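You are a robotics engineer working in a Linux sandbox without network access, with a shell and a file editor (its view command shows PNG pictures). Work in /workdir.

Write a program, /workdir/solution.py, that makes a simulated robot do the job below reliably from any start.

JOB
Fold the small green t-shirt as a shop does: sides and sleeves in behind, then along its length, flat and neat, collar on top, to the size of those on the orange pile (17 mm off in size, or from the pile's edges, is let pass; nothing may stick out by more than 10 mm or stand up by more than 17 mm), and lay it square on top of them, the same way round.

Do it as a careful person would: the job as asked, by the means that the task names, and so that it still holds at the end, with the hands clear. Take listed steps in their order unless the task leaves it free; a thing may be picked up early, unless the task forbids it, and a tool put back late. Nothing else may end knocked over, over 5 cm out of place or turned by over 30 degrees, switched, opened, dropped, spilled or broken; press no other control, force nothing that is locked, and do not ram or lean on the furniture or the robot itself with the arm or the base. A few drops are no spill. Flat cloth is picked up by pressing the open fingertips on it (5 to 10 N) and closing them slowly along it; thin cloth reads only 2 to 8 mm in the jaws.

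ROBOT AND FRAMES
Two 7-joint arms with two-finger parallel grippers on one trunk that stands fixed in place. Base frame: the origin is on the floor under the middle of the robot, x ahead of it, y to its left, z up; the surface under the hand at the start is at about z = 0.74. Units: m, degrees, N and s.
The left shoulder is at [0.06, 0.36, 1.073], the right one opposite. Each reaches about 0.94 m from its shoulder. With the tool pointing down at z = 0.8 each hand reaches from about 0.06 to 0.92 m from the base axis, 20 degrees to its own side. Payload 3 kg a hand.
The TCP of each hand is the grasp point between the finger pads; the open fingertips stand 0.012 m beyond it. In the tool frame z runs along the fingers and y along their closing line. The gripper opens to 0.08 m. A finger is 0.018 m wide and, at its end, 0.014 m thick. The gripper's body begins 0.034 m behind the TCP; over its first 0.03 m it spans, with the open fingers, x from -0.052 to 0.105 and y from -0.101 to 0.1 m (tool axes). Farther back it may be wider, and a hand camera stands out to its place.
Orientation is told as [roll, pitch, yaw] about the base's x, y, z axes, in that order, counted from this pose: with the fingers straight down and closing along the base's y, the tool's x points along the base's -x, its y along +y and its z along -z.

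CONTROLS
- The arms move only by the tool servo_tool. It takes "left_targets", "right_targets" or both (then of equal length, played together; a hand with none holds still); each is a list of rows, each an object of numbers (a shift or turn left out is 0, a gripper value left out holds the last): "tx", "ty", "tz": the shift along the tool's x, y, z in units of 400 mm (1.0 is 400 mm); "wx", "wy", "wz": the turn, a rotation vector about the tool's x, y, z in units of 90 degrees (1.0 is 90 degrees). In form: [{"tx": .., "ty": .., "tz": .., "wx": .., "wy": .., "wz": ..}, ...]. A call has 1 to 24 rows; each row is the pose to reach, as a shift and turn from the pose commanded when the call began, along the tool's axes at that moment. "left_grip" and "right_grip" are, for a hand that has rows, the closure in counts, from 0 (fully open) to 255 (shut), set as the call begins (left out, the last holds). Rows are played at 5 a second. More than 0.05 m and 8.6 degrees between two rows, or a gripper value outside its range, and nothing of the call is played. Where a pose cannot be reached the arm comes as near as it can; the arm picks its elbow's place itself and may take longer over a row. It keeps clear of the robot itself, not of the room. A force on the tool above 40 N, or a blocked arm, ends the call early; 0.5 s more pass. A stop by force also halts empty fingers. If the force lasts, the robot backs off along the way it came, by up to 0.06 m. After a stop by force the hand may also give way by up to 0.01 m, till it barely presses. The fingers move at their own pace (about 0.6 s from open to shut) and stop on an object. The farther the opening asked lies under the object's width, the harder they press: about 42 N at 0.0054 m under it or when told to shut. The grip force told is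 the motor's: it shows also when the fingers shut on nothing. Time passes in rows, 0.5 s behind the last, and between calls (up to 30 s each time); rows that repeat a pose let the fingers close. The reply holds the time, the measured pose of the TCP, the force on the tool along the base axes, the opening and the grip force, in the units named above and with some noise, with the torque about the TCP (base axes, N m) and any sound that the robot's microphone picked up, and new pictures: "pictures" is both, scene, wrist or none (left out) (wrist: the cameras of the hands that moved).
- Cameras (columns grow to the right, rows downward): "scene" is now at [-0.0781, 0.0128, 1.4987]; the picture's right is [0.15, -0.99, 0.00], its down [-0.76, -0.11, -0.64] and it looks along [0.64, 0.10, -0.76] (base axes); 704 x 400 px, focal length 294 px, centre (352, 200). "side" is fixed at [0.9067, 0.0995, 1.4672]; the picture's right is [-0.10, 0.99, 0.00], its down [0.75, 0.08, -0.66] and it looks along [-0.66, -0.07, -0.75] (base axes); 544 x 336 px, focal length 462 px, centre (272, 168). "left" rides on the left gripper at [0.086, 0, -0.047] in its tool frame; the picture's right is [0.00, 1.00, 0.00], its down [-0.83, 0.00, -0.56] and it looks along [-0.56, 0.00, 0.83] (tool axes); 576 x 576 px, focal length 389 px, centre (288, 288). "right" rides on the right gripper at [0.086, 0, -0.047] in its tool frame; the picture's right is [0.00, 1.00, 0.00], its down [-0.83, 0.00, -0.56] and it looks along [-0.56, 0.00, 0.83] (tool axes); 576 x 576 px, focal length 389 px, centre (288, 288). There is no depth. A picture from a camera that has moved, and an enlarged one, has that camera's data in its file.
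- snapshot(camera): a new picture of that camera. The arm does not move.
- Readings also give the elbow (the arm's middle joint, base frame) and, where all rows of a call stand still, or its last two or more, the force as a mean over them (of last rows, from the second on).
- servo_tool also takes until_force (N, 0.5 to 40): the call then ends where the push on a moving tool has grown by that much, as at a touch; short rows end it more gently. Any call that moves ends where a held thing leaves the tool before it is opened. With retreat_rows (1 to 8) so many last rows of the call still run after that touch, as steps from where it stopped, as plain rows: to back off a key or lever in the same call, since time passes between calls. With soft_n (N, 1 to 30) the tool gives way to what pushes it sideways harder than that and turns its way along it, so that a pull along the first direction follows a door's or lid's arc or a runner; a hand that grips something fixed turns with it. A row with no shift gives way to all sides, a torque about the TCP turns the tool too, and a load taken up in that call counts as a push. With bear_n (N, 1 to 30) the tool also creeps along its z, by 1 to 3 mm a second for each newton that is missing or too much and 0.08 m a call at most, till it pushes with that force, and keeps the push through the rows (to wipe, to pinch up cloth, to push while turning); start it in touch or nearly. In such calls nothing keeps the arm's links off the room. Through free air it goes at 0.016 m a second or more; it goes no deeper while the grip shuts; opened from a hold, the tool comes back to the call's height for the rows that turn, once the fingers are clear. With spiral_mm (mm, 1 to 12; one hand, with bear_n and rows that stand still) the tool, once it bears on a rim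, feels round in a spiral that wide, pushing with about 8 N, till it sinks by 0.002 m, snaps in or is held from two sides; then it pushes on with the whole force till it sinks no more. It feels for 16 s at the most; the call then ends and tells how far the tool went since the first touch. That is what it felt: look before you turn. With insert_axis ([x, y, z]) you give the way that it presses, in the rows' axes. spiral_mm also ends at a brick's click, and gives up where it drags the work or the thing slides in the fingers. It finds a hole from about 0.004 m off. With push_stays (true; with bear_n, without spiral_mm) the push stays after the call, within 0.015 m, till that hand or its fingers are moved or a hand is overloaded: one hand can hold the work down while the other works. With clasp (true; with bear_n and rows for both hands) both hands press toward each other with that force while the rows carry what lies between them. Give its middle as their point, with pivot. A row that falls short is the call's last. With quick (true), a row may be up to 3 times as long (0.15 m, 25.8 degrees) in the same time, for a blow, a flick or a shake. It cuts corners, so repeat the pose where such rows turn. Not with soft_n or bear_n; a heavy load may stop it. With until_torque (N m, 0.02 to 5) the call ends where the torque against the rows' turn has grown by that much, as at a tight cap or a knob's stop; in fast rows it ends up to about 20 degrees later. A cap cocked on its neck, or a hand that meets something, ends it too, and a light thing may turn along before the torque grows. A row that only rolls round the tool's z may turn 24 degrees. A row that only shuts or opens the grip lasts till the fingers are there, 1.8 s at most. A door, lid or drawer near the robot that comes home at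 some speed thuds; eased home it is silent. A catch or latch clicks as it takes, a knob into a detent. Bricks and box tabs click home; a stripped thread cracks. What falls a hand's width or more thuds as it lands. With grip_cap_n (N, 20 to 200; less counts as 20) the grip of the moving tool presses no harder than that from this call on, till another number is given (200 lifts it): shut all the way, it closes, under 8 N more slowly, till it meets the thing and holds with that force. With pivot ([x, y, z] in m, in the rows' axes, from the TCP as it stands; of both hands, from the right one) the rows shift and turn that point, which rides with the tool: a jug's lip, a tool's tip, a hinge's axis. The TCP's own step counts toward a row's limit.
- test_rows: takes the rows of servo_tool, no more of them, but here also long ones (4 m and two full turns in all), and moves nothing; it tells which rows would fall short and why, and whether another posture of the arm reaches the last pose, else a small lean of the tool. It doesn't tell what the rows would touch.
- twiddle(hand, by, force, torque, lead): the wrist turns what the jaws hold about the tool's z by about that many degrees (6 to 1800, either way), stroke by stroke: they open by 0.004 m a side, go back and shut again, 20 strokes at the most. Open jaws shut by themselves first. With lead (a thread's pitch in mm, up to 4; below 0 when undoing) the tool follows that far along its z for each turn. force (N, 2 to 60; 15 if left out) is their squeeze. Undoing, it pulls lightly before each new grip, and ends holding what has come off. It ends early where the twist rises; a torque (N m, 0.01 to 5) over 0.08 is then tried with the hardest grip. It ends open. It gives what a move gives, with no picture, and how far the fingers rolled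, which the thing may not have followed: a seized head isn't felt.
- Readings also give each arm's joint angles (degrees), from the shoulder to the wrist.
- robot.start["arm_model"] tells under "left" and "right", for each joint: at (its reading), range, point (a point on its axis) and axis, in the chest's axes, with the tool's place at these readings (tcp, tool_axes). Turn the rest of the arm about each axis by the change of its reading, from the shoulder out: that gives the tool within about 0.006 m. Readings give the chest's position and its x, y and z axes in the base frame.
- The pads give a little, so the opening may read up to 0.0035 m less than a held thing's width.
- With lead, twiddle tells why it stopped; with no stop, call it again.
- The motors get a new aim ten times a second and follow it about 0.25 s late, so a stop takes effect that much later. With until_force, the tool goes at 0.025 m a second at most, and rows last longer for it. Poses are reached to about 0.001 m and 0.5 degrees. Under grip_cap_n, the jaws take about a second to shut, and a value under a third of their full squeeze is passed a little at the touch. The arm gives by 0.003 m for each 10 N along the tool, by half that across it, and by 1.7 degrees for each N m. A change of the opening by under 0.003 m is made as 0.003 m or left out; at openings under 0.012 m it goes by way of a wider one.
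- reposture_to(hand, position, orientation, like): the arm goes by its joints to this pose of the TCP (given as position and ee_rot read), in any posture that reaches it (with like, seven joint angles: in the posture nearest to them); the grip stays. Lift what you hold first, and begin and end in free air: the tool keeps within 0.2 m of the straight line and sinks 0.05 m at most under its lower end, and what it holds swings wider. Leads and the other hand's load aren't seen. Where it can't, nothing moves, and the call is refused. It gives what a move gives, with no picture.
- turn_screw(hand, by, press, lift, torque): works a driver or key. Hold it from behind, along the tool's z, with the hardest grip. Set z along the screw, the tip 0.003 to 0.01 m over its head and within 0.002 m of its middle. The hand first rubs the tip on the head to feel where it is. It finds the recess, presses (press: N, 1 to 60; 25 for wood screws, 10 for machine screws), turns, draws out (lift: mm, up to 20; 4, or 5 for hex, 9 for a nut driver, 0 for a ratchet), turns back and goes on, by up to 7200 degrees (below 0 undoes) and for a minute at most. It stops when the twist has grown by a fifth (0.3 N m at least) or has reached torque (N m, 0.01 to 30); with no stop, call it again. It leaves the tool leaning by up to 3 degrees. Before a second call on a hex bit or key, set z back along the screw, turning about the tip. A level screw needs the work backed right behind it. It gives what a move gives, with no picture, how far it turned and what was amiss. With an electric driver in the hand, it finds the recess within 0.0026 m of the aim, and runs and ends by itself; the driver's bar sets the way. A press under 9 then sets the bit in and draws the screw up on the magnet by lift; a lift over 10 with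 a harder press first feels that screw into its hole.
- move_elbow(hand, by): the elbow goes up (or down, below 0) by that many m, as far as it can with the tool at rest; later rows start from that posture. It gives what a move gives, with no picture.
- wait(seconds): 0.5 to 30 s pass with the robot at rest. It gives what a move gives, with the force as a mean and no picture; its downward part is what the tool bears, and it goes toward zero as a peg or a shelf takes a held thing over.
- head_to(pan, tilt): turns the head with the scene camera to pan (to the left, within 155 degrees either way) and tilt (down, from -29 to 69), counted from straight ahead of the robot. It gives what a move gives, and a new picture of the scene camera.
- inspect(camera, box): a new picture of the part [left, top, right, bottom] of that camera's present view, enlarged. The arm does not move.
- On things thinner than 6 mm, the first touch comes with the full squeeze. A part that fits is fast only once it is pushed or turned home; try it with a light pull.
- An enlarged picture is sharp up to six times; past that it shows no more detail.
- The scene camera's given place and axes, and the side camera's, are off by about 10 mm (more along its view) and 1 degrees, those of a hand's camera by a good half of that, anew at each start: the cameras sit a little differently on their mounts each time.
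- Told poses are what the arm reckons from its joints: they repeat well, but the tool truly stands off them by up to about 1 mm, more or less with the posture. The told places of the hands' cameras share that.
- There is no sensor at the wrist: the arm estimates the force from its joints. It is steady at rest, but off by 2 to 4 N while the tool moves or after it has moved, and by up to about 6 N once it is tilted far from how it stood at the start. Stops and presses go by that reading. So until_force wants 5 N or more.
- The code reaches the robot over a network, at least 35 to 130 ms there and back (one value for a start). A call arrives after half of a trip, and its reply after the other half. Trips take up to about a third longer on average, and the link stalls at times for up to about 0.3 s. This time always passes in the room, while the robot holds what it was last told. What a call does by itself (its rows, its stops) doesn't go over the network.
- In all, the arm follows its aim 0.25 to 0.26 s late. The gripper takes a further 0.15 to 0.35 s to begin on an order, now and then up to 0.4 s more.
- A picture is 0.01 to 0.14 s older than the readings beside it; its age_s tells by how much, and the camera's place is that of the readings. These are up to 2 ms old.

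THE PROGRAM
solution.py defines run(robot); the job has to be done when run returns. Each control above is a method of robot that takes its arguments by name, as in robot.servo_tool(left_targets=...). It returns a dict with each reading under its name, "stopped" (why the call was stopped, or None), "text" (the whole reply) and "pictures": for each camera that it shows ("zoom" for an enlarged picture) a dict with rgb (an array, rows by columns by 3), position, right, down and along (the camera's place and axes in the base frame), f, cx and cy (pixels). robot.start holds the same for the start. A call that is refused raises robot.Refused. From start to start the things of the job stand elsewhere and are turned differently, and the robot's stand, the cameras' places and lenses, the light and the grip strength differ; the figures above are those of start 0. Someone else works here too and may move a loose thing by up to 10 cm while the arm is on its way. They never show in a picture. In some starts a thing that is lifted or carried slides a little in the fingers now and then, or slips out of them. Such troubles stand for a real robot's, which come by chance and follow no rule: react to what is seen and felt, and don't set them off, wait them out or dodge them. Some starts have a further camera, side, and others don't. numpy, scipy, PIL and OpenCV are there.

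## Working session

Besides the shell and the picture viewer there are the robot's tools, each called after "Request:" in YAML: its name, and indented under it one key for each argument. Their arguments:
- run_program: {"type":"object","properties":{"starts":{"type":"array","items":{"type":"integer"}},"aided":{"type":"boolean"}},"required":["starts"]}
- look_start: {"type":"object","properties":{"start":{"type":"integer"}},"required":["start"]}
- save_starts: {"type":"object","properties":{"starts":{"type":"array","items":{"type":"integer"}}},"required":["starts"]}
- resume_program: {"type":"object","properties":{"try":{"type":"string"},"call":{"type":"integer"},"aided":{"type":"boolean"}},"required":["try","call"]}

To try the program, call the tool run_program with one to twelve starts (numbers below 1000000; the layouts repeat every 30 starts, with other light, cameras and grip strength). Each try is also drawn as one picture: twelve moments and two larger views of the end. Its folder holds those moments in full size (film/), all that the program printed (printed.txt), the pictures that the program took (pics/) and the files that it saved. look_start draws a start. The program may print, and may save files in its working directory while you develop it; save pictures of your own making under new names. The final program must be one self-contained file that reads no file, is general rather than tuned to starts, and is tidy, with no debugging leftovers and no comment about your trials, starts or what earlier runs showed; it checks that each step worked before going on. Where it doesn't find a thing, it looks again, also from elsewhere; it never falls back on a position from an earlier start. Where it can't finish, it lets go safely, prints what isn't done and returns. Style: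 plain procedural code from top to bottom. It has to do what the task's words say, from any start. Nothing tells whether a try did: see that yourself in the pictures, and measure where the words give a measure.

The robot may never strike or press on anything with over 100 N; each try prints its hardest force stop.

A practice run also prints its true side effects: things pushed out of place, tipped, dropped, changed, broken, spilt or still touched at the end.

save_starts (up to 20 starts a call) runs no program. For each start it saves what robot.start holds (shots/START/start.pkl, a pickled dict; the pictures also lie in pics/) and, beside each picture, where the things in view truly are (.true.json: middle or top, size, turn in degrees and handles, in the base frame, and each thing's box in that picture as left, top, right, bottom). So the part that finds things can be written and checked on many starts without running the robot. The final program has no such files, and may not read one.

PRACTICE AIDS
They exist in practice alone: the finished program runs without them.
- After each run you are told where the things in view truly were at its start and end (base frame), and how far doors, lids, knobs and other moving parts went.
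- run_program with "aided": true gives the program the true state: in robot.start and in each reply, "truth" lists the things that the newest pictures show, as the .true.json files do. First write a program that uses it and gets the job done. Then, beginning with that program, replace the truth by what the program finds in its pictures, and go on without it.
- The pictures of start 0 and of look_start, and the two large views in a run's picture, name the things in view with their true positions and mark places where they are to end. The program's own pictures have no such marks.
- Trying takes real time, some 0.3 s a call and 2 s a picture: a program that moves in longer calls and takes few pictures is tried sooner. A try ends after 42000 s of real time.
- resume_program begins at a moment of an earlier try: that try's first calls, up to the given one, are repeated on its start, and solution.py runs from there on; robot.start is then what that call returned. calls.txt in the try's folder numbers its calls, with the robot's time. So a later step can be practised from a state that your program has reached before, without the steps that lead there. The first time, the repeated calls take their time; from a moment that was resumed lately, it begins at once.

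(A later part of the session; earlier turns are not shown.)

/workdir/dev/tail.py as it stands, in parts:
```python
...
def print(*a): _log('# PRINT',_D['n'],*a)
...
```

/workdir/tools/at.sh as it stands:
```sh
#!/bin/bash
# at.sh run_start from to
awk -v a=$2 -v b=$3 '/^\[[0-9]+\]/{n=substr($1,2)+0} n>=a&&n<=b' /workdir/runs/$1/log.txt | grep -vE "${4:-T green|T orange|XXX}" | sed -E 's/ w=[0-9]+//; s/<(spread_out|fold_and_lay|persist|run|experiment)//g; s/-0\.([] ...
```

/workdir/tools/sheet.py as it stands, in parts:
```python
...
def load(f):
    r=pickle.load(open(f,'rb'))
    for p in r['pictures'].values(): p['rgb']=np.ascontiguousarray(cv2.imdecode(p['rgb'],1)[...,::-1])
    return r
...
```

```bash
cd /workdir && python tools/att.py '025_*' | cut -c1-700; echo; python tools/att.py '024_*' | cut -c1-500; ls runs | tail -30; ls runs/025_start152 2>/dev/null | head -20
```

```text
152:
   A1@32 -esFhb strip[178,176,166,159,150] <123 GIVEUP a hand fell short of its place.> <124 While putting down: a hand fell short of its place.>
   A2@133 -eehhbbbb strip[179,175,176,163,147] p[213,182] p[212,183] > p[213,183] p[228,186] ends[[4,3],[1,0]] LAID@319[7,0,10] z41 PAT p[233,186] ends[[3,8],[1,0]] LAID@337[11,0,12] z34 <337 GIVEUP stands up by 12 mm.> >
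   A3@366 -F <379 S: a move was stopped: stopped in row 10 (right hand): the force on the tool passed its limit at 40 N (the readings are from after the stop) (hand on the other arm); the commanded pose is now the measured one.> <379 While putting down: the hands would meet.>eeeFesFhb strip[172,174,175,168,146] p[216,178] p[214,180] > p[216,180] p[229,192] ends[[3,5],[4,3]] LAID@575[8,0,8] z38 > > > > >
155:
   A1@32 -eseshbb strip[174,172,171,171,159] <169 GIVEUP a move was stopped: stopped in row 1 (right hand): the force on the tool passed its limit at 40 N (the readings are from after the stop); the commanded pose is now the measured one.>
   A2@178 -eesFhhb strip[172,174,173,165,154] p[214,182] p[215,183] > p[215,183] p[223,182] ends[[4,-1],[-1,2]] LAID@351[4,0,14] z39 PAT p[226,183] ends[[3,1],[-2,4]] LAID@369[4,0,8] z32 >
158:
   A1@34 -eshbb strip[179,176,174,162,144] p[222,181] p[215,184] > p[216,183] p[226,203] ends[[-1,2],[16,2]] LAID@182[18,0,11] z37 PAT p[230,204] ends[[-1,8],[17,3]] LAID@200[20,6,6] z30 <200 GIVEUP is off the pile's size or edges by 20 mm.> >
   A2@231 -FeFeFesFhFthbbb strip[165,166,167,162,147] <408 GIVEUP a move was stopped: stopped in row 1 (left hand): the force on the tool passed its limit at 44 N (the readings are from after the stop); the commanded pose is now the measured one.>
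   A3@417 -eeeshhbbbhbhbhbbhbh <655 GIVEUP would not lie flat.>
   A4@664  <664 GIVEUP dev limit.>
   A5@673  <673 GIVEUP dev limit.>
   A6@682  <682 GIVEUP dev limit.>
   A7@691  <691 GIVEUP dev limit.> <696 Not done: is not folded and on the pile.>
159:
   A1@32 -eseFeFshFthbbbhbbbb strip[167,166,168,160,141] p[212,172] p[210,174] > p[209,173] p[212,178] ends[[4,-11],[-8,6]] LAID@318[11,0,14] z47 PAT p[216,180] ends[[2,-5],[-6,3]] LAID@336[6,0,11] z40 <336 GIVEUP stands up by 11 mm.> >
   A2@364 -Fe <400 S: miss.>-ehFthhhhhbbhbbbbhb <614 GIVEUP would not lie flat.> >
   A3@631 -bhbhbhbhbhbhbhbhbhb <835 GIVEUP would not lie flat.>
   A4@844  <844 GIVEUP dev limit.>
   A5@853  <853 GIVEUP dev limit.>
   A6@862  <862 GIVEUP dev limit.>
   A7@871  <871 GIVEUP dev limit.> <876 Not done: is not folded and on the pile.>
160:
   A1@32 -ehb strip[173,170,165,157,146] <110 GIVEUP a move was stopped: stopped in row 1 (left hand): the force on the tool passed its limit at 55 N (the readings are from after the stop); the commanded pose is now the measured one.>
   A2@119 -eeeshhhbb strip[177,175,172,167,144] <279 GIVEUP a move was stopped: stopped in row 4 (left hand): the arm was blocked (forearm on the other arm); the commanded pose is now the measured one.>
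   A3@288 -e <315 S: miss.> <315 While putting down: the hands would meet.>-eFehFthbb strip[175,179,180,166,151] p[222,187] p[222,191] > p[222,191] p[235,198] ends[[9,7],[7,5]] LAID@498[16,0,10] z37 PAT p[237,195] ends[[9,7],[8,5]] LAID@516[16,0,9] z31 >
161:
   A1@32 -eshbb strip[168,168,164,155,148] p[229,175] <138 GIVEUP is folded off the pile's size by 18 mm.>
   A2@147 - <157 S: the hands would meet.> <158 While putting down: a hand fell short of its place.>eeFehFtbbhbbb strip[178,170,171,167,145] p[218,178] p[219,177] p[219,178] p[226,184] ends[[4,2],[6,-5]] LAID@358[6,1,12] z41 PAT p[230,181] ends[[2,8],[7,-4]] LAID@376[10,1,14] z37 <376 GIVEUP stands up by 13 mm.>
   A3@396 -FeFshFthbhbbb strip[165,167,170,166,149] p[216,177] p[216,177] p[216,177] p[216,177] ends[[6,-11],[-1,-5]] LAID@592[11,1,9] z38
162:
   A1@32 -esFhb strip[176,175,171,160,148] p[215,184] p[215,183] p[215,183] p[230,185] ends[[0,9],[-2,7]] LAID@162[9,0,6] z37 PAT p[232,184] ends[[-2,14],[-1,6]] LAID@180[14,0,7] z35 <180 GIVEUP is off the pile's size or edges by 14 mm.>
   A2@200 -FeFeFesFhbb strip[177,176,172,171,166] p[227,178] <355 GIVEUP is folded off the pile's size by 14 mm.>
   A3@366 - <376 S: the hands would meet.> <377 While putting down: a hand fell short of its place.> <379 The left elbow stays as it is: it found no way there; nothing moved>eFeFeFeFesFhbb strip[174,174,171,165,150] <562 GIVEUP a hand fell short of its place.> <563 While putting down: a hand fell short of its place.>
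   A4@572  <572 GIVEUP dev limit.>
   A5@581  <581 GIVEUP dev limit.>
   A6@590  <590 GIVEUP dev limit.>
   A7@599  <599 GIVEUP dev limit.> <604 Not done: is not folded and on the pile.>
164:
   A1@34 -eshbhhbbbb strip[180,176,172,160,149] p[212,182] p[212,182] > > <210 GIVEUP the pile would not slide into both hands' reach.> >
   A2@229 -eFhFhF <285 S: a move was stopped: stopped in row 14 (left hand): the arm was blocked (arm near the other arm); the commanded pose is now the measured one.>tF <297 S: a move was stopped: stopped in row 14 (left hand): the arm was blocked (arm near the other arm); the commanded pose is now the measured one.>tF <309 S: a move was stopped: stopped in row 11 (left hand): the arm was blocked (arm near the other arm); the commanded pose is now the measured one.>tF <321 S: a move was stopped: stopped in row 12 (left hand): the arm was blocked (arm near the other arm); the commanded pose is now the measured one.>tF <333 S: a move was stopped: stopped in row 13 (left hand): the arm was blo
   A3@521 -F <528 S: a move was stopped: stopped in row 13 (left hand): the arm was blocked (arm near the other arm); the commanded pose is now the measured one.>tF <540 S: a move was stopped: stopped in row 14 (left hand): the arm was blocked (arm near the other arm); the commanded pose is now the measured one.>tF <557 S: a move was stopped: stopped in row 19 (left hand): the arm was blocked (arm near the other arm); the commanded pose is now the measured one.>tF <574 S: a move was stopped: stopped in row 19 (left hand): the arm was blocked (arm near the other arm); the commanded pose is now the measured one.>tF <586 S: a move was stopped: stopped in row 12 (left hand): the arm was blocked 
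   A4@840  <840 GIVEUP dev limit.>
   A5@849  <849 GIVEUP dev limit.> >
   A6@866  <866 GIVEUP dev limit.>
   A7@875  <875 GIVEUP dev limit.> <880 Not done: is not folded and on the pile.>
165:
   A1@34 -eh strip[182,178,173,163,147] p[219,185] p[218,188] p[219,189] p[236,204] ends[[3,14],[8,16]] LAID@140[24,10,22] z34 PAT p[237,202] ends[[2,16],[8,14]] LAID@158[22,8,30] z29 <158 GIVEUP is off the pile's size or edges by 22 mm.>
   A2@178 -F <187 S: miss.>-F <202 S: the hands would meet.> <203 While putting down: a hand fell short of its place.>eeFeFshFthbbbb strip[170,171,177,170,147] p[218,185] p[215,184] p[217,184] p[218,206] ends[[3,-4],[11,11]] LAID@423[22,12,10] z36 <423 GIVEUP is off the pile's size or edges by 22 mm.>
   A3@443 -FeFeFesFhb strip[180,176,176,164,150] p[220,180] p[221,181] p[221,181] p[234,192] ends[[-2,14],[3,6]] LAID@615[14,0,22] z38 <615 Not done well: stands up by 21 mm.>
168:
   A1@32 -ehb strip[173,174,171,160,145] p[210,177] p[211,178] > p[212,179] p[225,183] ends[[0,6],[-3,6]] LAID@156[6,2,16] z35 PAT p[228,184] ends[[-2,9],[-3,5]] LAID@174[9,3,20] z31 <174 GIVEUP stands up by 19 mm.> >
   A2@202 -FeFeFeFshFthbbbbhhbbhbbb <453 GIVEUP would not lie flat.>
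   A3@462 -hbbbbhbbhbbhbhbhbhh <669 GIVEUP would not lie flat.>
   A4@678  <678 GIVEUP dev limit.>
   A5@687  <687 GIVEUP dev limit.>
   A6@696  <696 GIVEUP dev limit.>
   A7@705  <705 GIVEUP dev limit.> <710 Not done: is not folded and on the pile.>
170:
   A1@32 -eshb strip[178,177,173,164,151] <125 Trying again: miss.> strip[178,177,173,164,151] p[218,182] p[218,182] > p[219,183] p[219,195] ends[[6,-10],[5,4]] LAID@177[10,0,16] z44 PAT p[219,192] ends[[5,-10],[1,5]] LAID@195[10,0,6] z36 >
171:
   A1@32 -esFhbb strip[176,175,174,167,153] <132 Trying again: miss.> strip[176,175,174,167,153] p[218,180] p[220,181] > p[220,181] p[220,192] ends[[5,-5],[6,1]] LAID@186[7,2,13] z41 PAT p[225,191] ends[[2,2],[4,1]] LAID@204[5,3,12] z36 <204 GIVEUP stands up by 12 mm.> >
   A2@232 -FeFshFtbbhbhbhbhbhhhbh <490 GIVEUP would not lie flat.>
   A3@499 -hhhsFhb strip[174,177,179,174,162] p[216,186] p[215,186] > p[216,186] p[231,186] ends[[-1,5],[9,0]] LAID@649[9,1,9] z37 >

120:-esFh-FhFthbb strip[161,162,163,159,142] p[238,163] p[237,164] p[238,164] p[245,177] LAID@231[20,6] z35
121:-eh strip[155,159,161,159,155] p[214,167] p[216,169] > p[215,168] p[233,187] LAID@152[14,8] z34 >
123:-esFh strip[180,174,166,158,147] p[219,182] p[219,184] > p[220,184] p[228,184] LAID@161[9,9] z37 >
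124:-esFhb strip[156,164,166,174,171] p[229,181] p[229,184] p[229,183] p[238,189] LAID@176[19,5] z37
126:-eshhbb-FhFthbb strip[163,164,168,170,161] p[213,174] p[215,175] > p[215,175] p[222,192] LAID@271[8,8] z34 >
127:-ehb strip[161,160,162,160,152] p[222,172] p[221,178] > p[221,178] p[234,185] LAID@159[10,11] z41 >
131:-eshhb <104 S: a sleeve lies out of reach.>--FhFthb <176 S: a sleeve lies out of reach.>- strip[156,160,165,165,152] p[215,173] p[214,176] p[214,175] p[223,209] LAID@258[24,20] z36
134:-e <79 Starting afresh: the green shirt is not to be seen.>
136:-esFhsFhbb strip[165,167,166,166,157] p[226,179] p[226,180] > p[226,179] p[240,191] LAID@208[19,10] z30 >
139:-eshhbb strip[165,168,170,170,154] p[224,178] p[224,178] > p[225,178] p[236,181] LAID@189[13,4] z36 >
143:-esFhhbb strip[158,162,167,165,149] p[233,182] p[235,183] p[236,183] p[242,194] LAID@195[21,7] z41
146:-ehFeFeFeeshFthb <215 S: a sleeve lies out of reach.>- strip[162,163,166,160,126] p[216,176] p[215,176] > p[216,175] p[223,181] LAID@300[4,10] z41 >
023_start116
023_start90
023_start91
023_start93
023_start94
023_start96
024_start120
024_start121
024_start123
024_start124
024_start126
024_start127
024_start131
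024_start134
024_start136
024_start139
024_start143
024_start146
025_start152
025_start155
025_start158
025_start159
025_start160
025_start161
025_start162
025_start164
025_start165
025_start168
025_start170
025_start171
calls.txt
film
film.png
log.txt
pics
printed.txt
r002.pkl
r004.pkl
r006.pkl
r008.pkl
r010.pkl
r012.pkl
r014.pkl
r016.pkl
r018.pkl
r020.pkl
r022.pkl
r024.pkl
r026.pkl
r028.pkl
```

```bash
cd /workdir && cat > tools/hemq.py <<'EOF'
import sys,glob,re
for d in sorted(sum([glob.glob('/workdir/runs/'+q) for q in sys.argv[1].split(',')],[])):
    L=open(d+'/log.txt').read().split('\n')
    lastq=None; lastpos=None
    for i,l in enumerate(L):
        if l.startswith('[') and 'carry<carry_pair<fold_length' in l:
            q=next(x for x in L[i+1:i+8] if x.startswith('    q'))
            print(d[-12:],l.split()[0],re.findall(r'[lr]:\[[^\]]*\]',lastpos),lastq[6:],'->',q[6:].split(' ')[0])
        if l.startswith('[') and ' l:' in l: lastpos=l
        if l.startswith('    q'): lastq=l
EOF
python tools/hemq.py '024_*,025_*'; tools/at.sh 025_start152 116 124 | cut -c1-260; cat tools/ik.py
```

```text
024_start120 [196] ['l:[0.4068,0.1366,0.7563]', 'r:[0.4095,0.0281,0.7564]'] [24,26,15,140,112,2,-167] [38,33,7,139,-8,-10,-35] -> [18,49,0.,91,26,39,-100]
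024_start121 [105] ['l:[0.3947,0.127,0.7565]', 'r:[0.3891,0.0031,0.7574]'] [33,25,9,140,120,3,-169] [33,31,14,145,8,-12,-54] -> [17,48,1,93,24,36,-89]
024_start123 [116] ['l:[0.4165,0.1114,0.7572]', 'r:[0.4082,-0.0039,0.757]'] [20,29,22,136,109,-2,-163] [32,31,11,144,-4,-11,-43] -> [18,56,0.,78,22,44,-88]
024_start124 [125] ['l:[0.4193,0.2165,0.7559]', 'r:[0.4206,0.075,0.7565]'] [34,23,-15,158,-20,-8,-48] [30,37,13,127,-43,4,-9] -> [-23,54,36,98,-28,38,-64]
024_start126 [221] ['l:[0.424,0.1391,0.7558]', 'r:[0.4137,0.0124,0.7564]'] [4,29,31,151,40,-13,-101] [33,32,5,135,-49,-2,-2] -> [7,55,12,82,7,41,-80]
024_start127 [112] ['l:[0.3954,0.1357,0.7575]', 'r:[0.3903,0.0161,0.7578]'] [34,25,7,141,120,4,-168] [34,32,14,143,6,-11,-54] -> [16,49,0.,91,25,37,-88]
024_start131 [213] ['l:[0.4262,0.2044,0.7564]', 'r:[0.4282,0.0863,0.7572]'] [-22,38,51,149,69,-22,-138] [35,38,10,127,-24,-2,-26] -> [4,45,7,101,20,34,-94]
024_start136 [165] ['l:[0.3996,0.1153,0.7568]', 'r:[0.3984,-0.0107,0.7572]'] [-14,42,54,148,64,-24,-130] [32,31,13,146,4,-13,-49] -> [18,52,2,84,20,41,-92]
024_start139 [144] ['l:[0.4655,0.1087,0.7572]', 'r:[0.4604,-0.0103,0.7571]'] [43,29,-4,135,90,9,-140] [26,34,14,137,5,-7,-57] -> [29,61,-17,70,40,51,-96]
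024_start143 [154] ['l:[0.4385,0.2369,0.7571]', 'r:[0.441,0.1216,0.7576]'] [16,23,8,145,98,9,-168] [34,41,12,119,-38,4,-6] -> [11,46,-2,97,29,40,-112]
024_start146 [251] ['l:[0.4444,0.2393,0.7561]', 'r:[0.4469,0.1305,0.7568]'] [18,23,5,144,100,9,-164] [38,42,10,118,-19,4,-28] -> [13,40,-4,107,34,35,-108]
025_start152 [123] ['l:[0.398,0.1444,0.7566]', 'r:[0.387,0.0301,0.7566]'] [165,-36,-130,153,53,-19,-124] [47,32,-1,141,-16,-12,-21] -> [152,-45,-115,127,130,-33,-209]
025_start152 [275] ['l:[0.3984,0.1171,0.7566]', 'r:[0.4007,0.0033,0.7573]'] [32,26,11,139,117,2,-167] [33,32,15,143,15,-12,-59] -> [20,52,-2,85,26,41,-95]
025_start152 [529] ['l:[0.4006,0.1338,0.7571]', 'r:[0.3853,0.0211,0.7568]'] [22,25,18,142,104,3,-167] [50,31,-5,142,-21,-12,-12] -> [21,55,-0.,79,22,45,-98]
025_start155 [306] ['l:[0.4168,0.1336,0.7569]', 'r:[0.4079,0.0147,0.7584]'] [-11,35,47,150,54,-16,-124] [39,32,5,141,-10,-11,-31] -> [13,60,7,70,13,48,-90]
025_start158 [134] ['l:[0.427,0.106,0.7548]', 'r:[0.4401,-0.0042,0.7561]'] [51,28,-9,138,100,10,-147] [28,33,11,139,-10,-8,-42] -> [28,68,-19,57,41,57,-103]
025_start159 [273] ['l:[0.446,0.1155,0.7567]', 'r:[0.4462,0.0066,0.7574]'] [10,31,29,137,88,-5,-148] [29,34,10,137,-12,-7,-37] -> [18,64,-1,64,22,51,-93]
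025_start160 [457] ['l:[0.4586,0.1175,0.7563]', 'r:[0.4484,0.0012,0.7564]'] [0.,32,34,144,45,-8,-115] [30,34,6,136,-24,-8,-24] -> [14,65,6,62,14,49,-90]
025_start161 [130] ['l:[0.4362,0.1886,0.7569]', 'r:[0.4405,0.0733,0.7563]'] [165,-30,-146,156,11,-13,-90] [36,37,8,128,-19,-2,-26] -> [155,-68,-131,82,-40,48,-69]
025_start161 [325] ['l:[0.4522,0.1883,0.7575]', 'r:[0.4545,0.0782,0.7567]'] [25,25,6,141,98,7,-157] [29,39,13,124,-33,0.,-20] -> [15,49,-4,91,30,41,-100]
025_start161 [557] ['l:[0.4248,0.2058,0.7564]', 'r:[0.4196,0.0912,0.7563]'] [-20,35,49,150,69,-19,-139] [42,37,8,129,-6,-3,-37] -> [2,48,10,94,15,37,-89]
025_start162 [127] ['l:[0.4017,0.1629,0.7558]', 'r:[0.3989,0.0481,0.7571]'] [7,26,26,157,32,-13,-99] [44,33,1,137,-20,-8,-17] -> [-2,59,24,79,-7,44,-87]
025_start162 [349] ['l:[0.4018,0.1598,0.7558]', 'r:[0.3969,0.0253,0.7565]'] [12,25,21,157,25,-13,-88] [44,32,-1,138,-30,-5,-13] -> [-2,56,22,84,-8,41,-78]
025_start162 [562] ['l:[0.3911,0.1266,0.7566]', 'r:[0.3997,0.0085,0.7576]'] [35,25,7,140,126,3,-170] [30,32,19,142,20,-10,-70] -> [-23,37,60,122,144,-33,-209]
025_start164 [179] ['l:[0.5275,0.0946,0.7554]', 'r:[0.521,-0.0202,0.7562]'] [13,34,19,132,38,2,-103] [22,37,15,129,12,-2,-67] -> [14,64,6,65,15,45,-86]
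025_start165 [105] ['l:[0.4217,0.1994,0.7572]', 'r:[0.4163,0.0848,0.7574]'] [56,25,-22,146,102,14,-155] [40,37,7,129,-22,-3,-22] -> [33,54,-27,86,51,50,-110]
025_start165 [384] ['l:[0.3798,0.1919,0.7544]', 'r:[0.3795,0.0775,0.755]'] [-5,23,24,151,-82,19,5] [47,34,3,135,-17,-7,-23] -> [-27,66,50,86,-42,46,-63]
025_start165 [578] ['l:[0.4214,0.2129,0.7558]', 'r:[0.411,0.0964,0.757]'] [-4,27,32,156,43,-13,-116] [41,37,5,126,-39,-1,-1] -> [-3,56,19,81,0.,44,-89]
025_start168 [111] ['l:[0.4082,0.17,0.7563]', 'r:[0.4082,0.0586,0.757]'] [22,26,15,140,116,-2,-171] [40,34,9,135,0.,-6,-44] -> [10,51,4,88,21,39,-93]
025_start170 [136] ['l:[0.4025,0.1283,0.7576]', 'r:[0.3912,0.0115,0.7574]'] [23,26,18,141,109,2,-167] [42,31,4,144,-8,-12,-30] -> [19,57,1,77,22,46,-94]
025_start171 [143] ['l:[0.4055,0.1275,0.7571]', 'r:[0.3931,0.0098,0.7575]'] [22,26,18,140,110,1,-167] [40,31,6,144,-4,-12,-36] -> [18,57,1,76,21,46,-91]
025_start171 [606] ['l:[0.3893,0.105,0.7563]', 'r:[0.3906,-0.0223,0.757]'] [16,28,25,155,26,-16,-79] [36,29,5,147,-10,-9,-40] -> [1,55,22,85,-5,38,-72]
[116] t=208.0 let_go<carry_side<fold_side l:[0.3958,0.0747,0.8203][0,-20,-1] F[-3,-2,-2] w0.0202 r:[0.6819,0.1021,0.8275][1,-1,-1] F[0,1,-1] w0.0197 
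    q [74,16,-38,150,-59,2,96] [25,60,20,63,-20,58,46]
[117] t=211.2 travel<look_down<search<find_shirt l:[0.5139,0.0514,1.173][0,34,-180] F[-4,0,0] w0.08 r:[0.4004,-0.5205,1.049][0,0,60] F[2,0,1] w0.0796 
    q [90,-22,-45,127,-51,52,-110] [-25,-29,0,151,0,58,-85]
[118] t=211.2 photograph<look_down<search<find_shirt<read_strip 
# 118 strip [0.1782,0.1759,0.1661,0.1591,0.1496] 0.4332 [-0.993,0.118]
[119] t=214.9 travel<pinch<pinch_pair<fold_length l:[0.3978,0.1453,0.8091][8,-16,-98] F[-4,0,0] w0.052 r:[0.3837,0.029,0.8115][-8,-16,84] F[2,0,1] w0.0526 
    q [159,-19,-137,162,-10,-8,-67] [38,22,7,145,-18,-4,-20]
[120] t=217.5 pinch<pinch_pair<fold_length l:[0.397,0.1462,0.7602][8,-16,-98] F[-1,1,0] w0.052 r:[0.3856,0.0283,0.7605][-8,-16,84] F[0,0,0] w0.0526 
    q [164,-35,-130,154,50,-18,-122] [46,31,0,142,-17,-11,-20]
[121] t=218.7 stay<pinch<pinch_pair<fold_length l:[0.3971,0.1462,0.7595][8,-16,-98] F[-2,1,7] w0.0519 r:[0.3855,0.0284,0.7591][-8,-16,84] F[-2,-3,7] w0.0527 
    q [165,-34,-130,154,51,-18,-122] [44,31,1,142,-17,-11,-21]
[122] t=221.0 stay<pinch<pinch_pair<fold_length l:[0.398,0.1444,0.7566][8,-15,-98] F[-4,2,6] w0.004 r:[0.387,0.0301,0.7566][-9,-16,85] F[1,-2,9] w0.0035 
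    q [165,-36,-130,153,53,-19,-124] [47,32,-1,141,-16,-12,-21]
# 122 pinch [0.004,0.0035]
[123] t=223.2 carry<carry_pair<fold_length l:[0.4197,0.1416,0.8274][1,-16,-98] F[-2,0,0] w0.004 r:[0.4264,0.025,0.8576][1,-16,82] F[2,0,-1] w0.0034 
    TXT left hand out of reach, approached as far as the arm can: row 5 (row 5: joint 6, 7 at its end (1 is at the shoulder); short by 0.037 m and 1.0 degrees)
    q [152,-45,-115,127,130,-33,-209] [0,22,42,139,-14,14,-31]
# PRINT 123 This attempt is given up: a hand fell short of its place.
[124] t=224.0 put_down_and_clear<<module> l:[0.4235,0.1397,0.8293][2,-16,-98] F[-2,-2,1] w0.004 r:[0.4591,0.0178,0.8652][1,-12,82] F[-1,2,1] w0.0034 
    TXT left hand out of reach, approached as far as the arm can: row 1 (row 1: joint 6, 7 at its end (1 is at the shoulder); short by 0.034 m and 4.0 degrees)
    q [153,-44,-115,127,130,-33,-208] [1,23,39,133,-15,22,-32]
# PRINT 124 While putting the shirt down: a hand fell short of its place.
import pickle,numpy as np
from scipy.spatial.transform import Rotation as Rot
AM=pickle.load(open('/workdir/shots/0/start.pkl','rb'))['arm_model']
def rod(a,t):
    K=np.array([[0,-a[2],a[1]],[a[2],0,-a[0]],[-a[1],a[0],0]]);return np.eye(3)+np.sin(t)*K+(1-np.cos(t))*K@K
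def fk(h,q):
    m=AM[h];R=np.eye(3);t=np.array([0,0,1.073]);P=[];A=[]
    for i in range(7):
        p=np.array(m['point'][i]);a=np.array(m['axis'][i]);a=a/np.linalg.norm(a)
        P.append(R@p+t);A.append(R@a)
        Q=rod(a,np.radians(q[i]-m['at'][i]));t=t+R@(p-Q@p);R=R@Q
    return R@np.array(m['tcp'])+t,R@np.array(m['tool_axes']).T,np.array(P),np.array(A)
def ik(h,p,R,q,it=12,pull=0.03):
    m=AM[h];lo,hi=np.array(m['range']).T;q=np.array(q,float)
    for _ in range(it):
        x,Q,P,A=fk(h,q)
        e=np.r_[p-x,0.3*Rot.from_matrix(R@Q.T).as_rotvec()]
        J=np.r_[np.cross(A,x-P).T,0.3*A.T]
        Ji=J.T@np.linalg.inv(J@J.T+1e-4*np.eye(6))
        n=np.zeros(7);n[2]=-pull*np.radians(q[2]);n[4]=-pull*np.radians(q[4])
        dq=Ji@e+(np.eye(7)-Ji@J)@n
        q=np.clip(q+np.degrees(dq*min(1,0.3/(np.abs(dq).max()+1e-9))),np.maximum(lo,[-999,-999,-999,30,-999,-999,-999]),hi)
    x,Q,P,A=fk(h,q)
    return q,np.linalg.norm(p-x),np.degrees(Rot.from_matrix(R@Q.T).magnitude())
```

```bash
cd /workdir && cat > tools/brush.py <<'EOF'
import sys,glob,re
for d in sorted(sum([glob.glob('/workdir/runs/'+q) for q in sys.argv[1].split(',')],[])):
    out=d[-12:]+' '
    for l in open(d+'/log.txt'):
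        w=l.split()
        if len(w)>3 and w[0]=='#' and w[2]=='look':
            if w[3] in('hem','brush','side') and w[7]=='False':
                r=eval(w[9]); out+=' %s@%s(%.0f|%.0f,%.0f)'%(w[3][0],w[1],100*float(w[4]),1000*r[0],1000*r[1])
        elif len(w)>3 and w[0]=='#' and w[2]=='strip': out+=' STRIP'+str([round(1000*x) for x in eval(w[3])][:3])+'\n            '
    print(out)
EOF
python tools/brush.py '024_*,025_*' | cut -c1-600
```

```text
024_start120  h@85(96|240,247) s@135(98|156,158) h@151(98|192,203) b@158(98|244,205) b@165(94|241,210) STRIP[161, 162, 163]
            
024_start121  h@73(94|240,241) STRIP[155, 159, 161]
            
024_start123  h@89(89|235,246) STRIP[180, 174, 166]
            
024_start124  h@89(90|247,190) b@96(95|250,250) STRIP[156, 164, 166]
            
024_start126  h@89(83|193,198) h@101(92|191,198) b@108(98|248,199) b@115(98|247,250) s@167(81|150,169) h@179(96|181,196) b@186(96|216,199) b@193(93|210,202) STRIP[163, 164, 168]
            
024_start127  h@75(97|229,197) b@82(97|229,247) STRIP[161, 160, 162]
            
024_start131  h@85(84|248,245) h@97(89|204,177) b@104(98|212,181) s@157(77|162,170) h@169(92|179,194) b@176(91|240,194) STRIP[156, 160, 165]
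            
024_start134 
024_start136  h@91(64|186,183) h@117(94|208,190) b@124(98|253,191) b@131(98|252,249) STRIP[165, 167, 166]
            
024_start139  h@87(84|244,223) h@99(89|202,227) b@106(91|212,221) b@113(90|211,246) STRIP[165, 168, 170]
            
024_start143  h@93(87|198,231) h@109(95|199,203) b@118(95|249,205) b@125(96|245,217) STRIP[158, 162, 167]
            
024_start146  s@196(85|150,155) h@208(96|203,188) b@215(93|220,192) STRIP[162, 163, 166]
            
025_start152  h@89(94|204,243) b@96(96|244,244) STRIP[178, 176, 166]
             h@201(82|177,234) h@213(94|190,196) b@220(94|198,202) b@227(89|203,196) b@234(91|201,214) b@241(89|197,217) STRIP[179, 175, 176]
             h@491(97|239,192) b@498(97|240,249) STRIP[172, 174, 175]
            
025_start155  h@122(90|215,219) b@129(90|252,218) b@136(90|251,249) STRIP[174, 172, 171]
             h@256(77|195,222) h@268(93|197,241) b@275(92|247,242) STRIP[172, 174, 173]
            
025_start158  h@91(94|222,191) b@98(98|249,191) b@105(98|249,245) STRIP[179, 176, 174]
             s@349(86|150,187) h@361(96|189,208) b@368(97|248,213) b@375(97|248,216) b@382(92|242,215) STRIP[165, 166, 167]
             h@516(79|219,176) h@528(94|192,203) b@535(89|209,205) b@542(89|206,194) b@549(74|207,219) h@561(91|200,204) b@568(83|217,201) h@582(90|201,204) b@589(83|210,204) h@605(97|200,197) b@612(91|214,199) b@619(88|216,193) h@631(95|158,200) b@638(85|240,198) h@650(96|182,199)
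025_start159  s@171(96|160,201) h@183(96|210,203) b@190(95|243,204) b@197(95|245,205) b@204(87|235,208) h@218(98|217,194) b@225(93|229,197) b@232(91|228,193) b@239(91|227,198) b@246(94|222,197) STRIP[167, 166, 168]
             s@464(81|154,180) h@476(79|150,204) h@488(82|151,190) h@502(81|153,193) h@514(82|150,192) h@530(92|152,190) b@537(96|188,195) b@544(85|242,189) h@556(95|208,200) b@563(92|219,200) b@570(89|226,196) b@577(91|223,203) b@586(87|209,208) h@602(95|206,203) b@609(94|216,204) b@640(84|228,191) h@652(90|210,195) b@659(84|221,193) h@673(93|207,197) b@680(86|217,196) h@696(91|210,196) b@703(83|219,195) h@715(95|206,196) b@722(85|221,193) h@734(91|209,198) b@741(85|215,201) h@757(94|209,194) b@764(88|220,193) h@776(91|206,198) b@783(86|217,194) h@795(92|205,198) b@802(87|214,194) h@818(90|20
025_start160  h@75(93|245,202) b@82(92|245,249) STRIP[173, 170, 165]
             h@208(85|202,205) h@220(87|206,204) h@232(96|209,204) b@239(94|259,208) b@246(95|260,246) STRIP[177, 175, 172]
             s@404(80|200,212) h@416(93|198,196) b@423(93|237,196) b@430(90|241,237) STRIP[175, 179, 180]
            
025_start161  h@87(91|201,209) b@94(92|248,210) b@101(95|249,252) STRIP[168, 168, 164]
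             s@243(97|158,203) b@252(97|177,207) b@261(82|242,207) h@277(94|217,202) b@284(95|231,205) b@291(96|234,209) b@298(93|231,212) STRIP[178, 170, 171]
             s@461(87|154,167) h@473(96|163,187) b@480(87|205,192) h@494(96|196,192) b@503(91|255,192) b@514(91|252,198) b@527(90|250,200) STRIP[165, 167, 170]
            
025_start162  h@89(90|247,205) b@96(91|249,252) STRIP[176, 175, 171]
             h@303(91|206,203) b@310(91|244,205) b@317(92|244,258) STRIP[177, 176, 172]
             h@517(91|220,193) b@524(94|254,194) b@531(94|254,244) STRIP[174, 174, 171]
            
025_start164  h@87(89|178,194) b@94(85|201,183) h@106(88|195,187) h@118(94|202,191) b@125(94|212,188) b@132(89|215,181) b@139(90|216,192) b@146(90|212,235) STRIP[180, 176, 172]
            
025_start165  h@73(92|235,243) STRIP[182, 178, 173]
             s@306(81|161,204) h@322(98|200,201) b@329(94|219,200) b@336(89|224,194) b@343(95|219,206) b@350(89|210,200) STRIP[170, 171, 177]
             h@544(95|243,223) b@551(95|243,253) STRIP[180, 176, 176]
            
025_start168  h@73(96|204,235) b@80(97|252,240) STRIP[173, 174, 171]
             s@325(85|154,161) h@341(96|214,206) b@348(93|223,211) b@355(92|225,210) b@362(89|225,214) b@369(78|213,222) h@385(85|214,202) h@397(94|208,201) b@404(92|216,204) b@411(87|218,196) h@427(98|209,201) b@434(94|220,202) b@441(91|222,199) b@448(92|220,205) h@476(97|208,200) b@483(96|215,203) b@492(93|214,202) b@499(92|214,206) b@508(85|199,210) h@524(96|214,197) b@531(93|218,201) b@538(88|219,197) h@550(96|204,203) b@557(91|216,200) b@564(87|217,196) h@580(89|210,195) b@589(81|221,193) h@601(92|206,200) b@608(86|217,197) h@624(93|206,201) b@631(88|212,203) h@647(87|212,194) h@659(82|20
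025_start170  h@89(92|242,191) b@96(93|242,256) STRIP[178, 177, 173]
             STRIP[178, 177, 173]
            
025_start171  h@89(96|214,188) b@96(96|242,188) b@103(97|245,246) STRIP[176, 175, 174]
             STRIP[176, 175, 174]
             s@307(94|163,161) b@322(96|219,163) b@333(88|258,159) h@349(98|199,195) b@356(81|218,197) h@368(92|209,192) b@375(79|219,194) h@391(95|204,203) b@398(84|219,203) h@410(97|205,206) b@417(84|218,208) h@433(87|211,199) h@445(86|209,205) h@461(88|208,210) b@468(80|220,209) h@480(85|212,208) h@513(82|209,203) h@529(79|213,200) h@541(68|213,199) h@567(94|193,245) b@574(97|252,248) STRIP[174, 177, 179]
            
```

```bash
cd /workdir && cat tools/off.py tools/flats.py; cat > /tmp/v1.py <<'EOF'
import sys,pickle,cv2,numpy as np
def get(run,n):
    r=pickle.load(open('/workdir/runs/%s/r%03d.pkl'%(run,n),'rb'))
    p=list(r['pictures'].values())[0]
    return cv2.imdecode(p['rgb'],1)
out=sys.argv[1]; ims=[]
for a in sys.argv[3:]:
    run,ns=a.split(':')
    for n in ns.split(','):
        im=get(run,int(n))[60:500,70:510].copy()
        im=cv2.convertScaleAbs(im,alpha=1.5,beta=-20)
        cv2.putText(im,run[-3:]+'@'+n,(5,20),0,0.7,(0,0,255),2); ims.append(im)
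c=int(sys.argv[2])
while len(ims)%c: ims.append(np.zeros_like(ims[0]))
cv2.imwrite(out,np.vstack([np.hstack(ims[i:i+c]) for i in range(0,len(ims),c)]))
EOF
python /tmp/v1.py view/a1.png 4 025_start168:325,341,348,355 025_start171:89,96,368,375 025_start152:213,220,227,234
```

```text
# offline access to the program's functions with a logged world
import sys,glob,pickle,re; sys.path.insert(0,'/workdir/tools')
from sheet import load,ortho,mont
exec(''.join(open(f).read() for f in sorted(glob.glob('/workdir/src/p[1-9]_*.py'))))
def trace(*a): print(*[np.round(x,3) if isinstance(x,(float,np.ndarray)) else x for x in a])
def at(run,n):
    r=load('/workdir/runs/%s/r%03d.pkl'%(run,n)); world.update(r['world']); h,p=list(r['pictures'].items())[0]
    return dict(p,mount=world['mount'].get(h,np.zeros(6)))
# flats.py out pat width cols kind: close top views of the collar half at the looks before the side folds
import sys;sys.path.insert(0,'/workdir/tools')
from sheet import *
out,pat=sys.argv[1],sys.argv[2]; w=int(sys.argv[3]); cols=int(sys.argv[4]); sides=(sys.argv[5] if len(sys.argv)>5 else '1').split(',')
al=[]
for d in sorted(sum([glob.glob('/workdir/runs/'+q) for q in pat.split(',')],[]),key=lambda s:int(re.findall(r'start(\d+)',s)[0])):
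    log=open(d+'/log.txt').read()
    for s in sides:
        ev=[int(a) for a in re.findall(r'^# (\d+) fold %s '%s,log,re.M)]
        if not ev: continue
        n=ev[-1]; r=load(d+'/r%03d.pkl'%n); p=list(r['pictures'].values())[0]
        t=[t for t in r.get('truth') or [] if 'green' in t['name']]
        mid=t[0]['centre'][:2] if t else (0.6,0.08)
        im=ortho(p,mid,0.26,700,z=0.745)[...,::-1]; im=np.clip(im*(200/max(np.percentile(im,85),50)),0,255).astype(np.uint8)
        al.append((im,d.split('start')[1]+':%d'%n+(' z%.3f'%t[0]['top_z'] if t else '')))
cv2.imwrite(out,mont([a for a,b in al],cols,w,[b for a,b in al]))
```

View /workdir/view/a1.png

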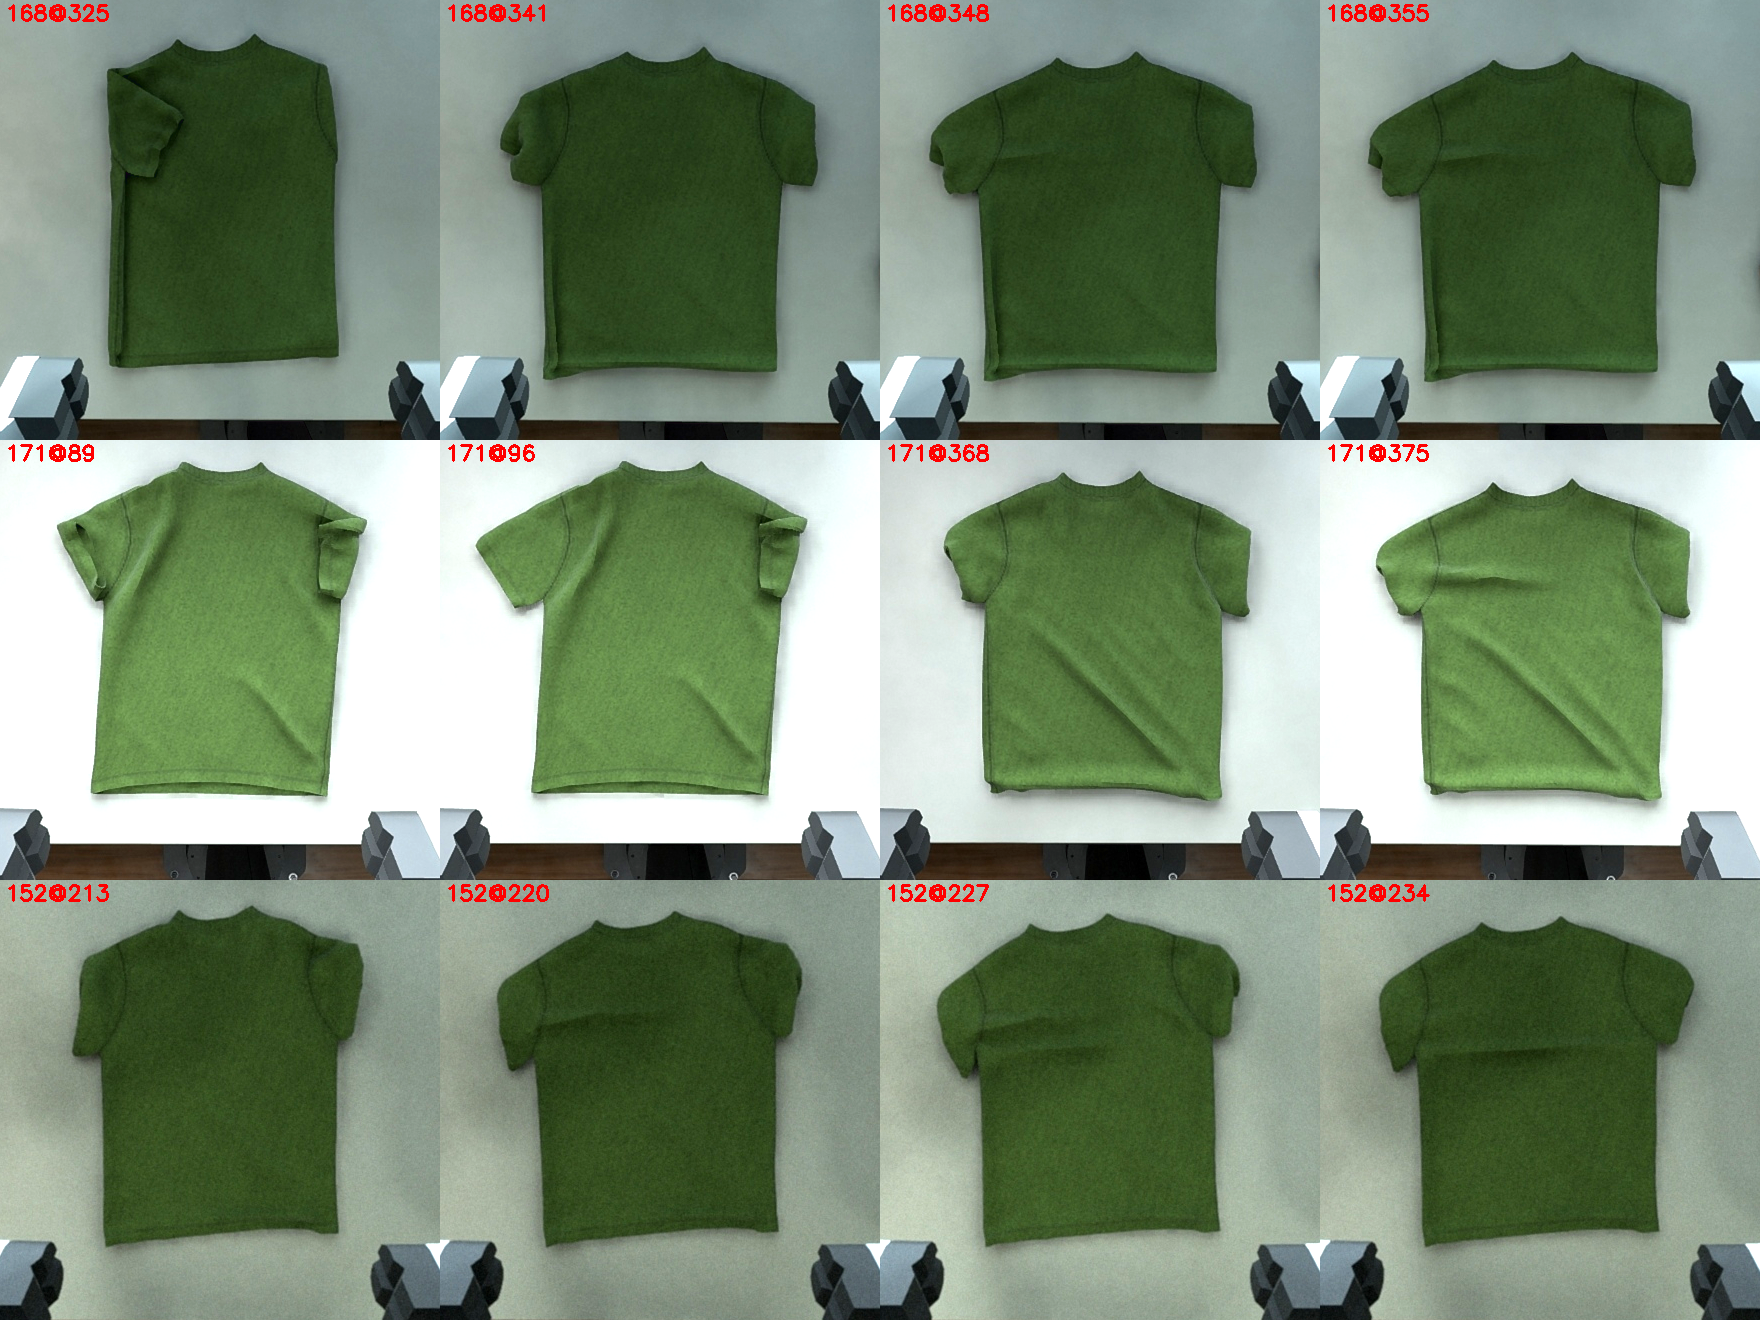

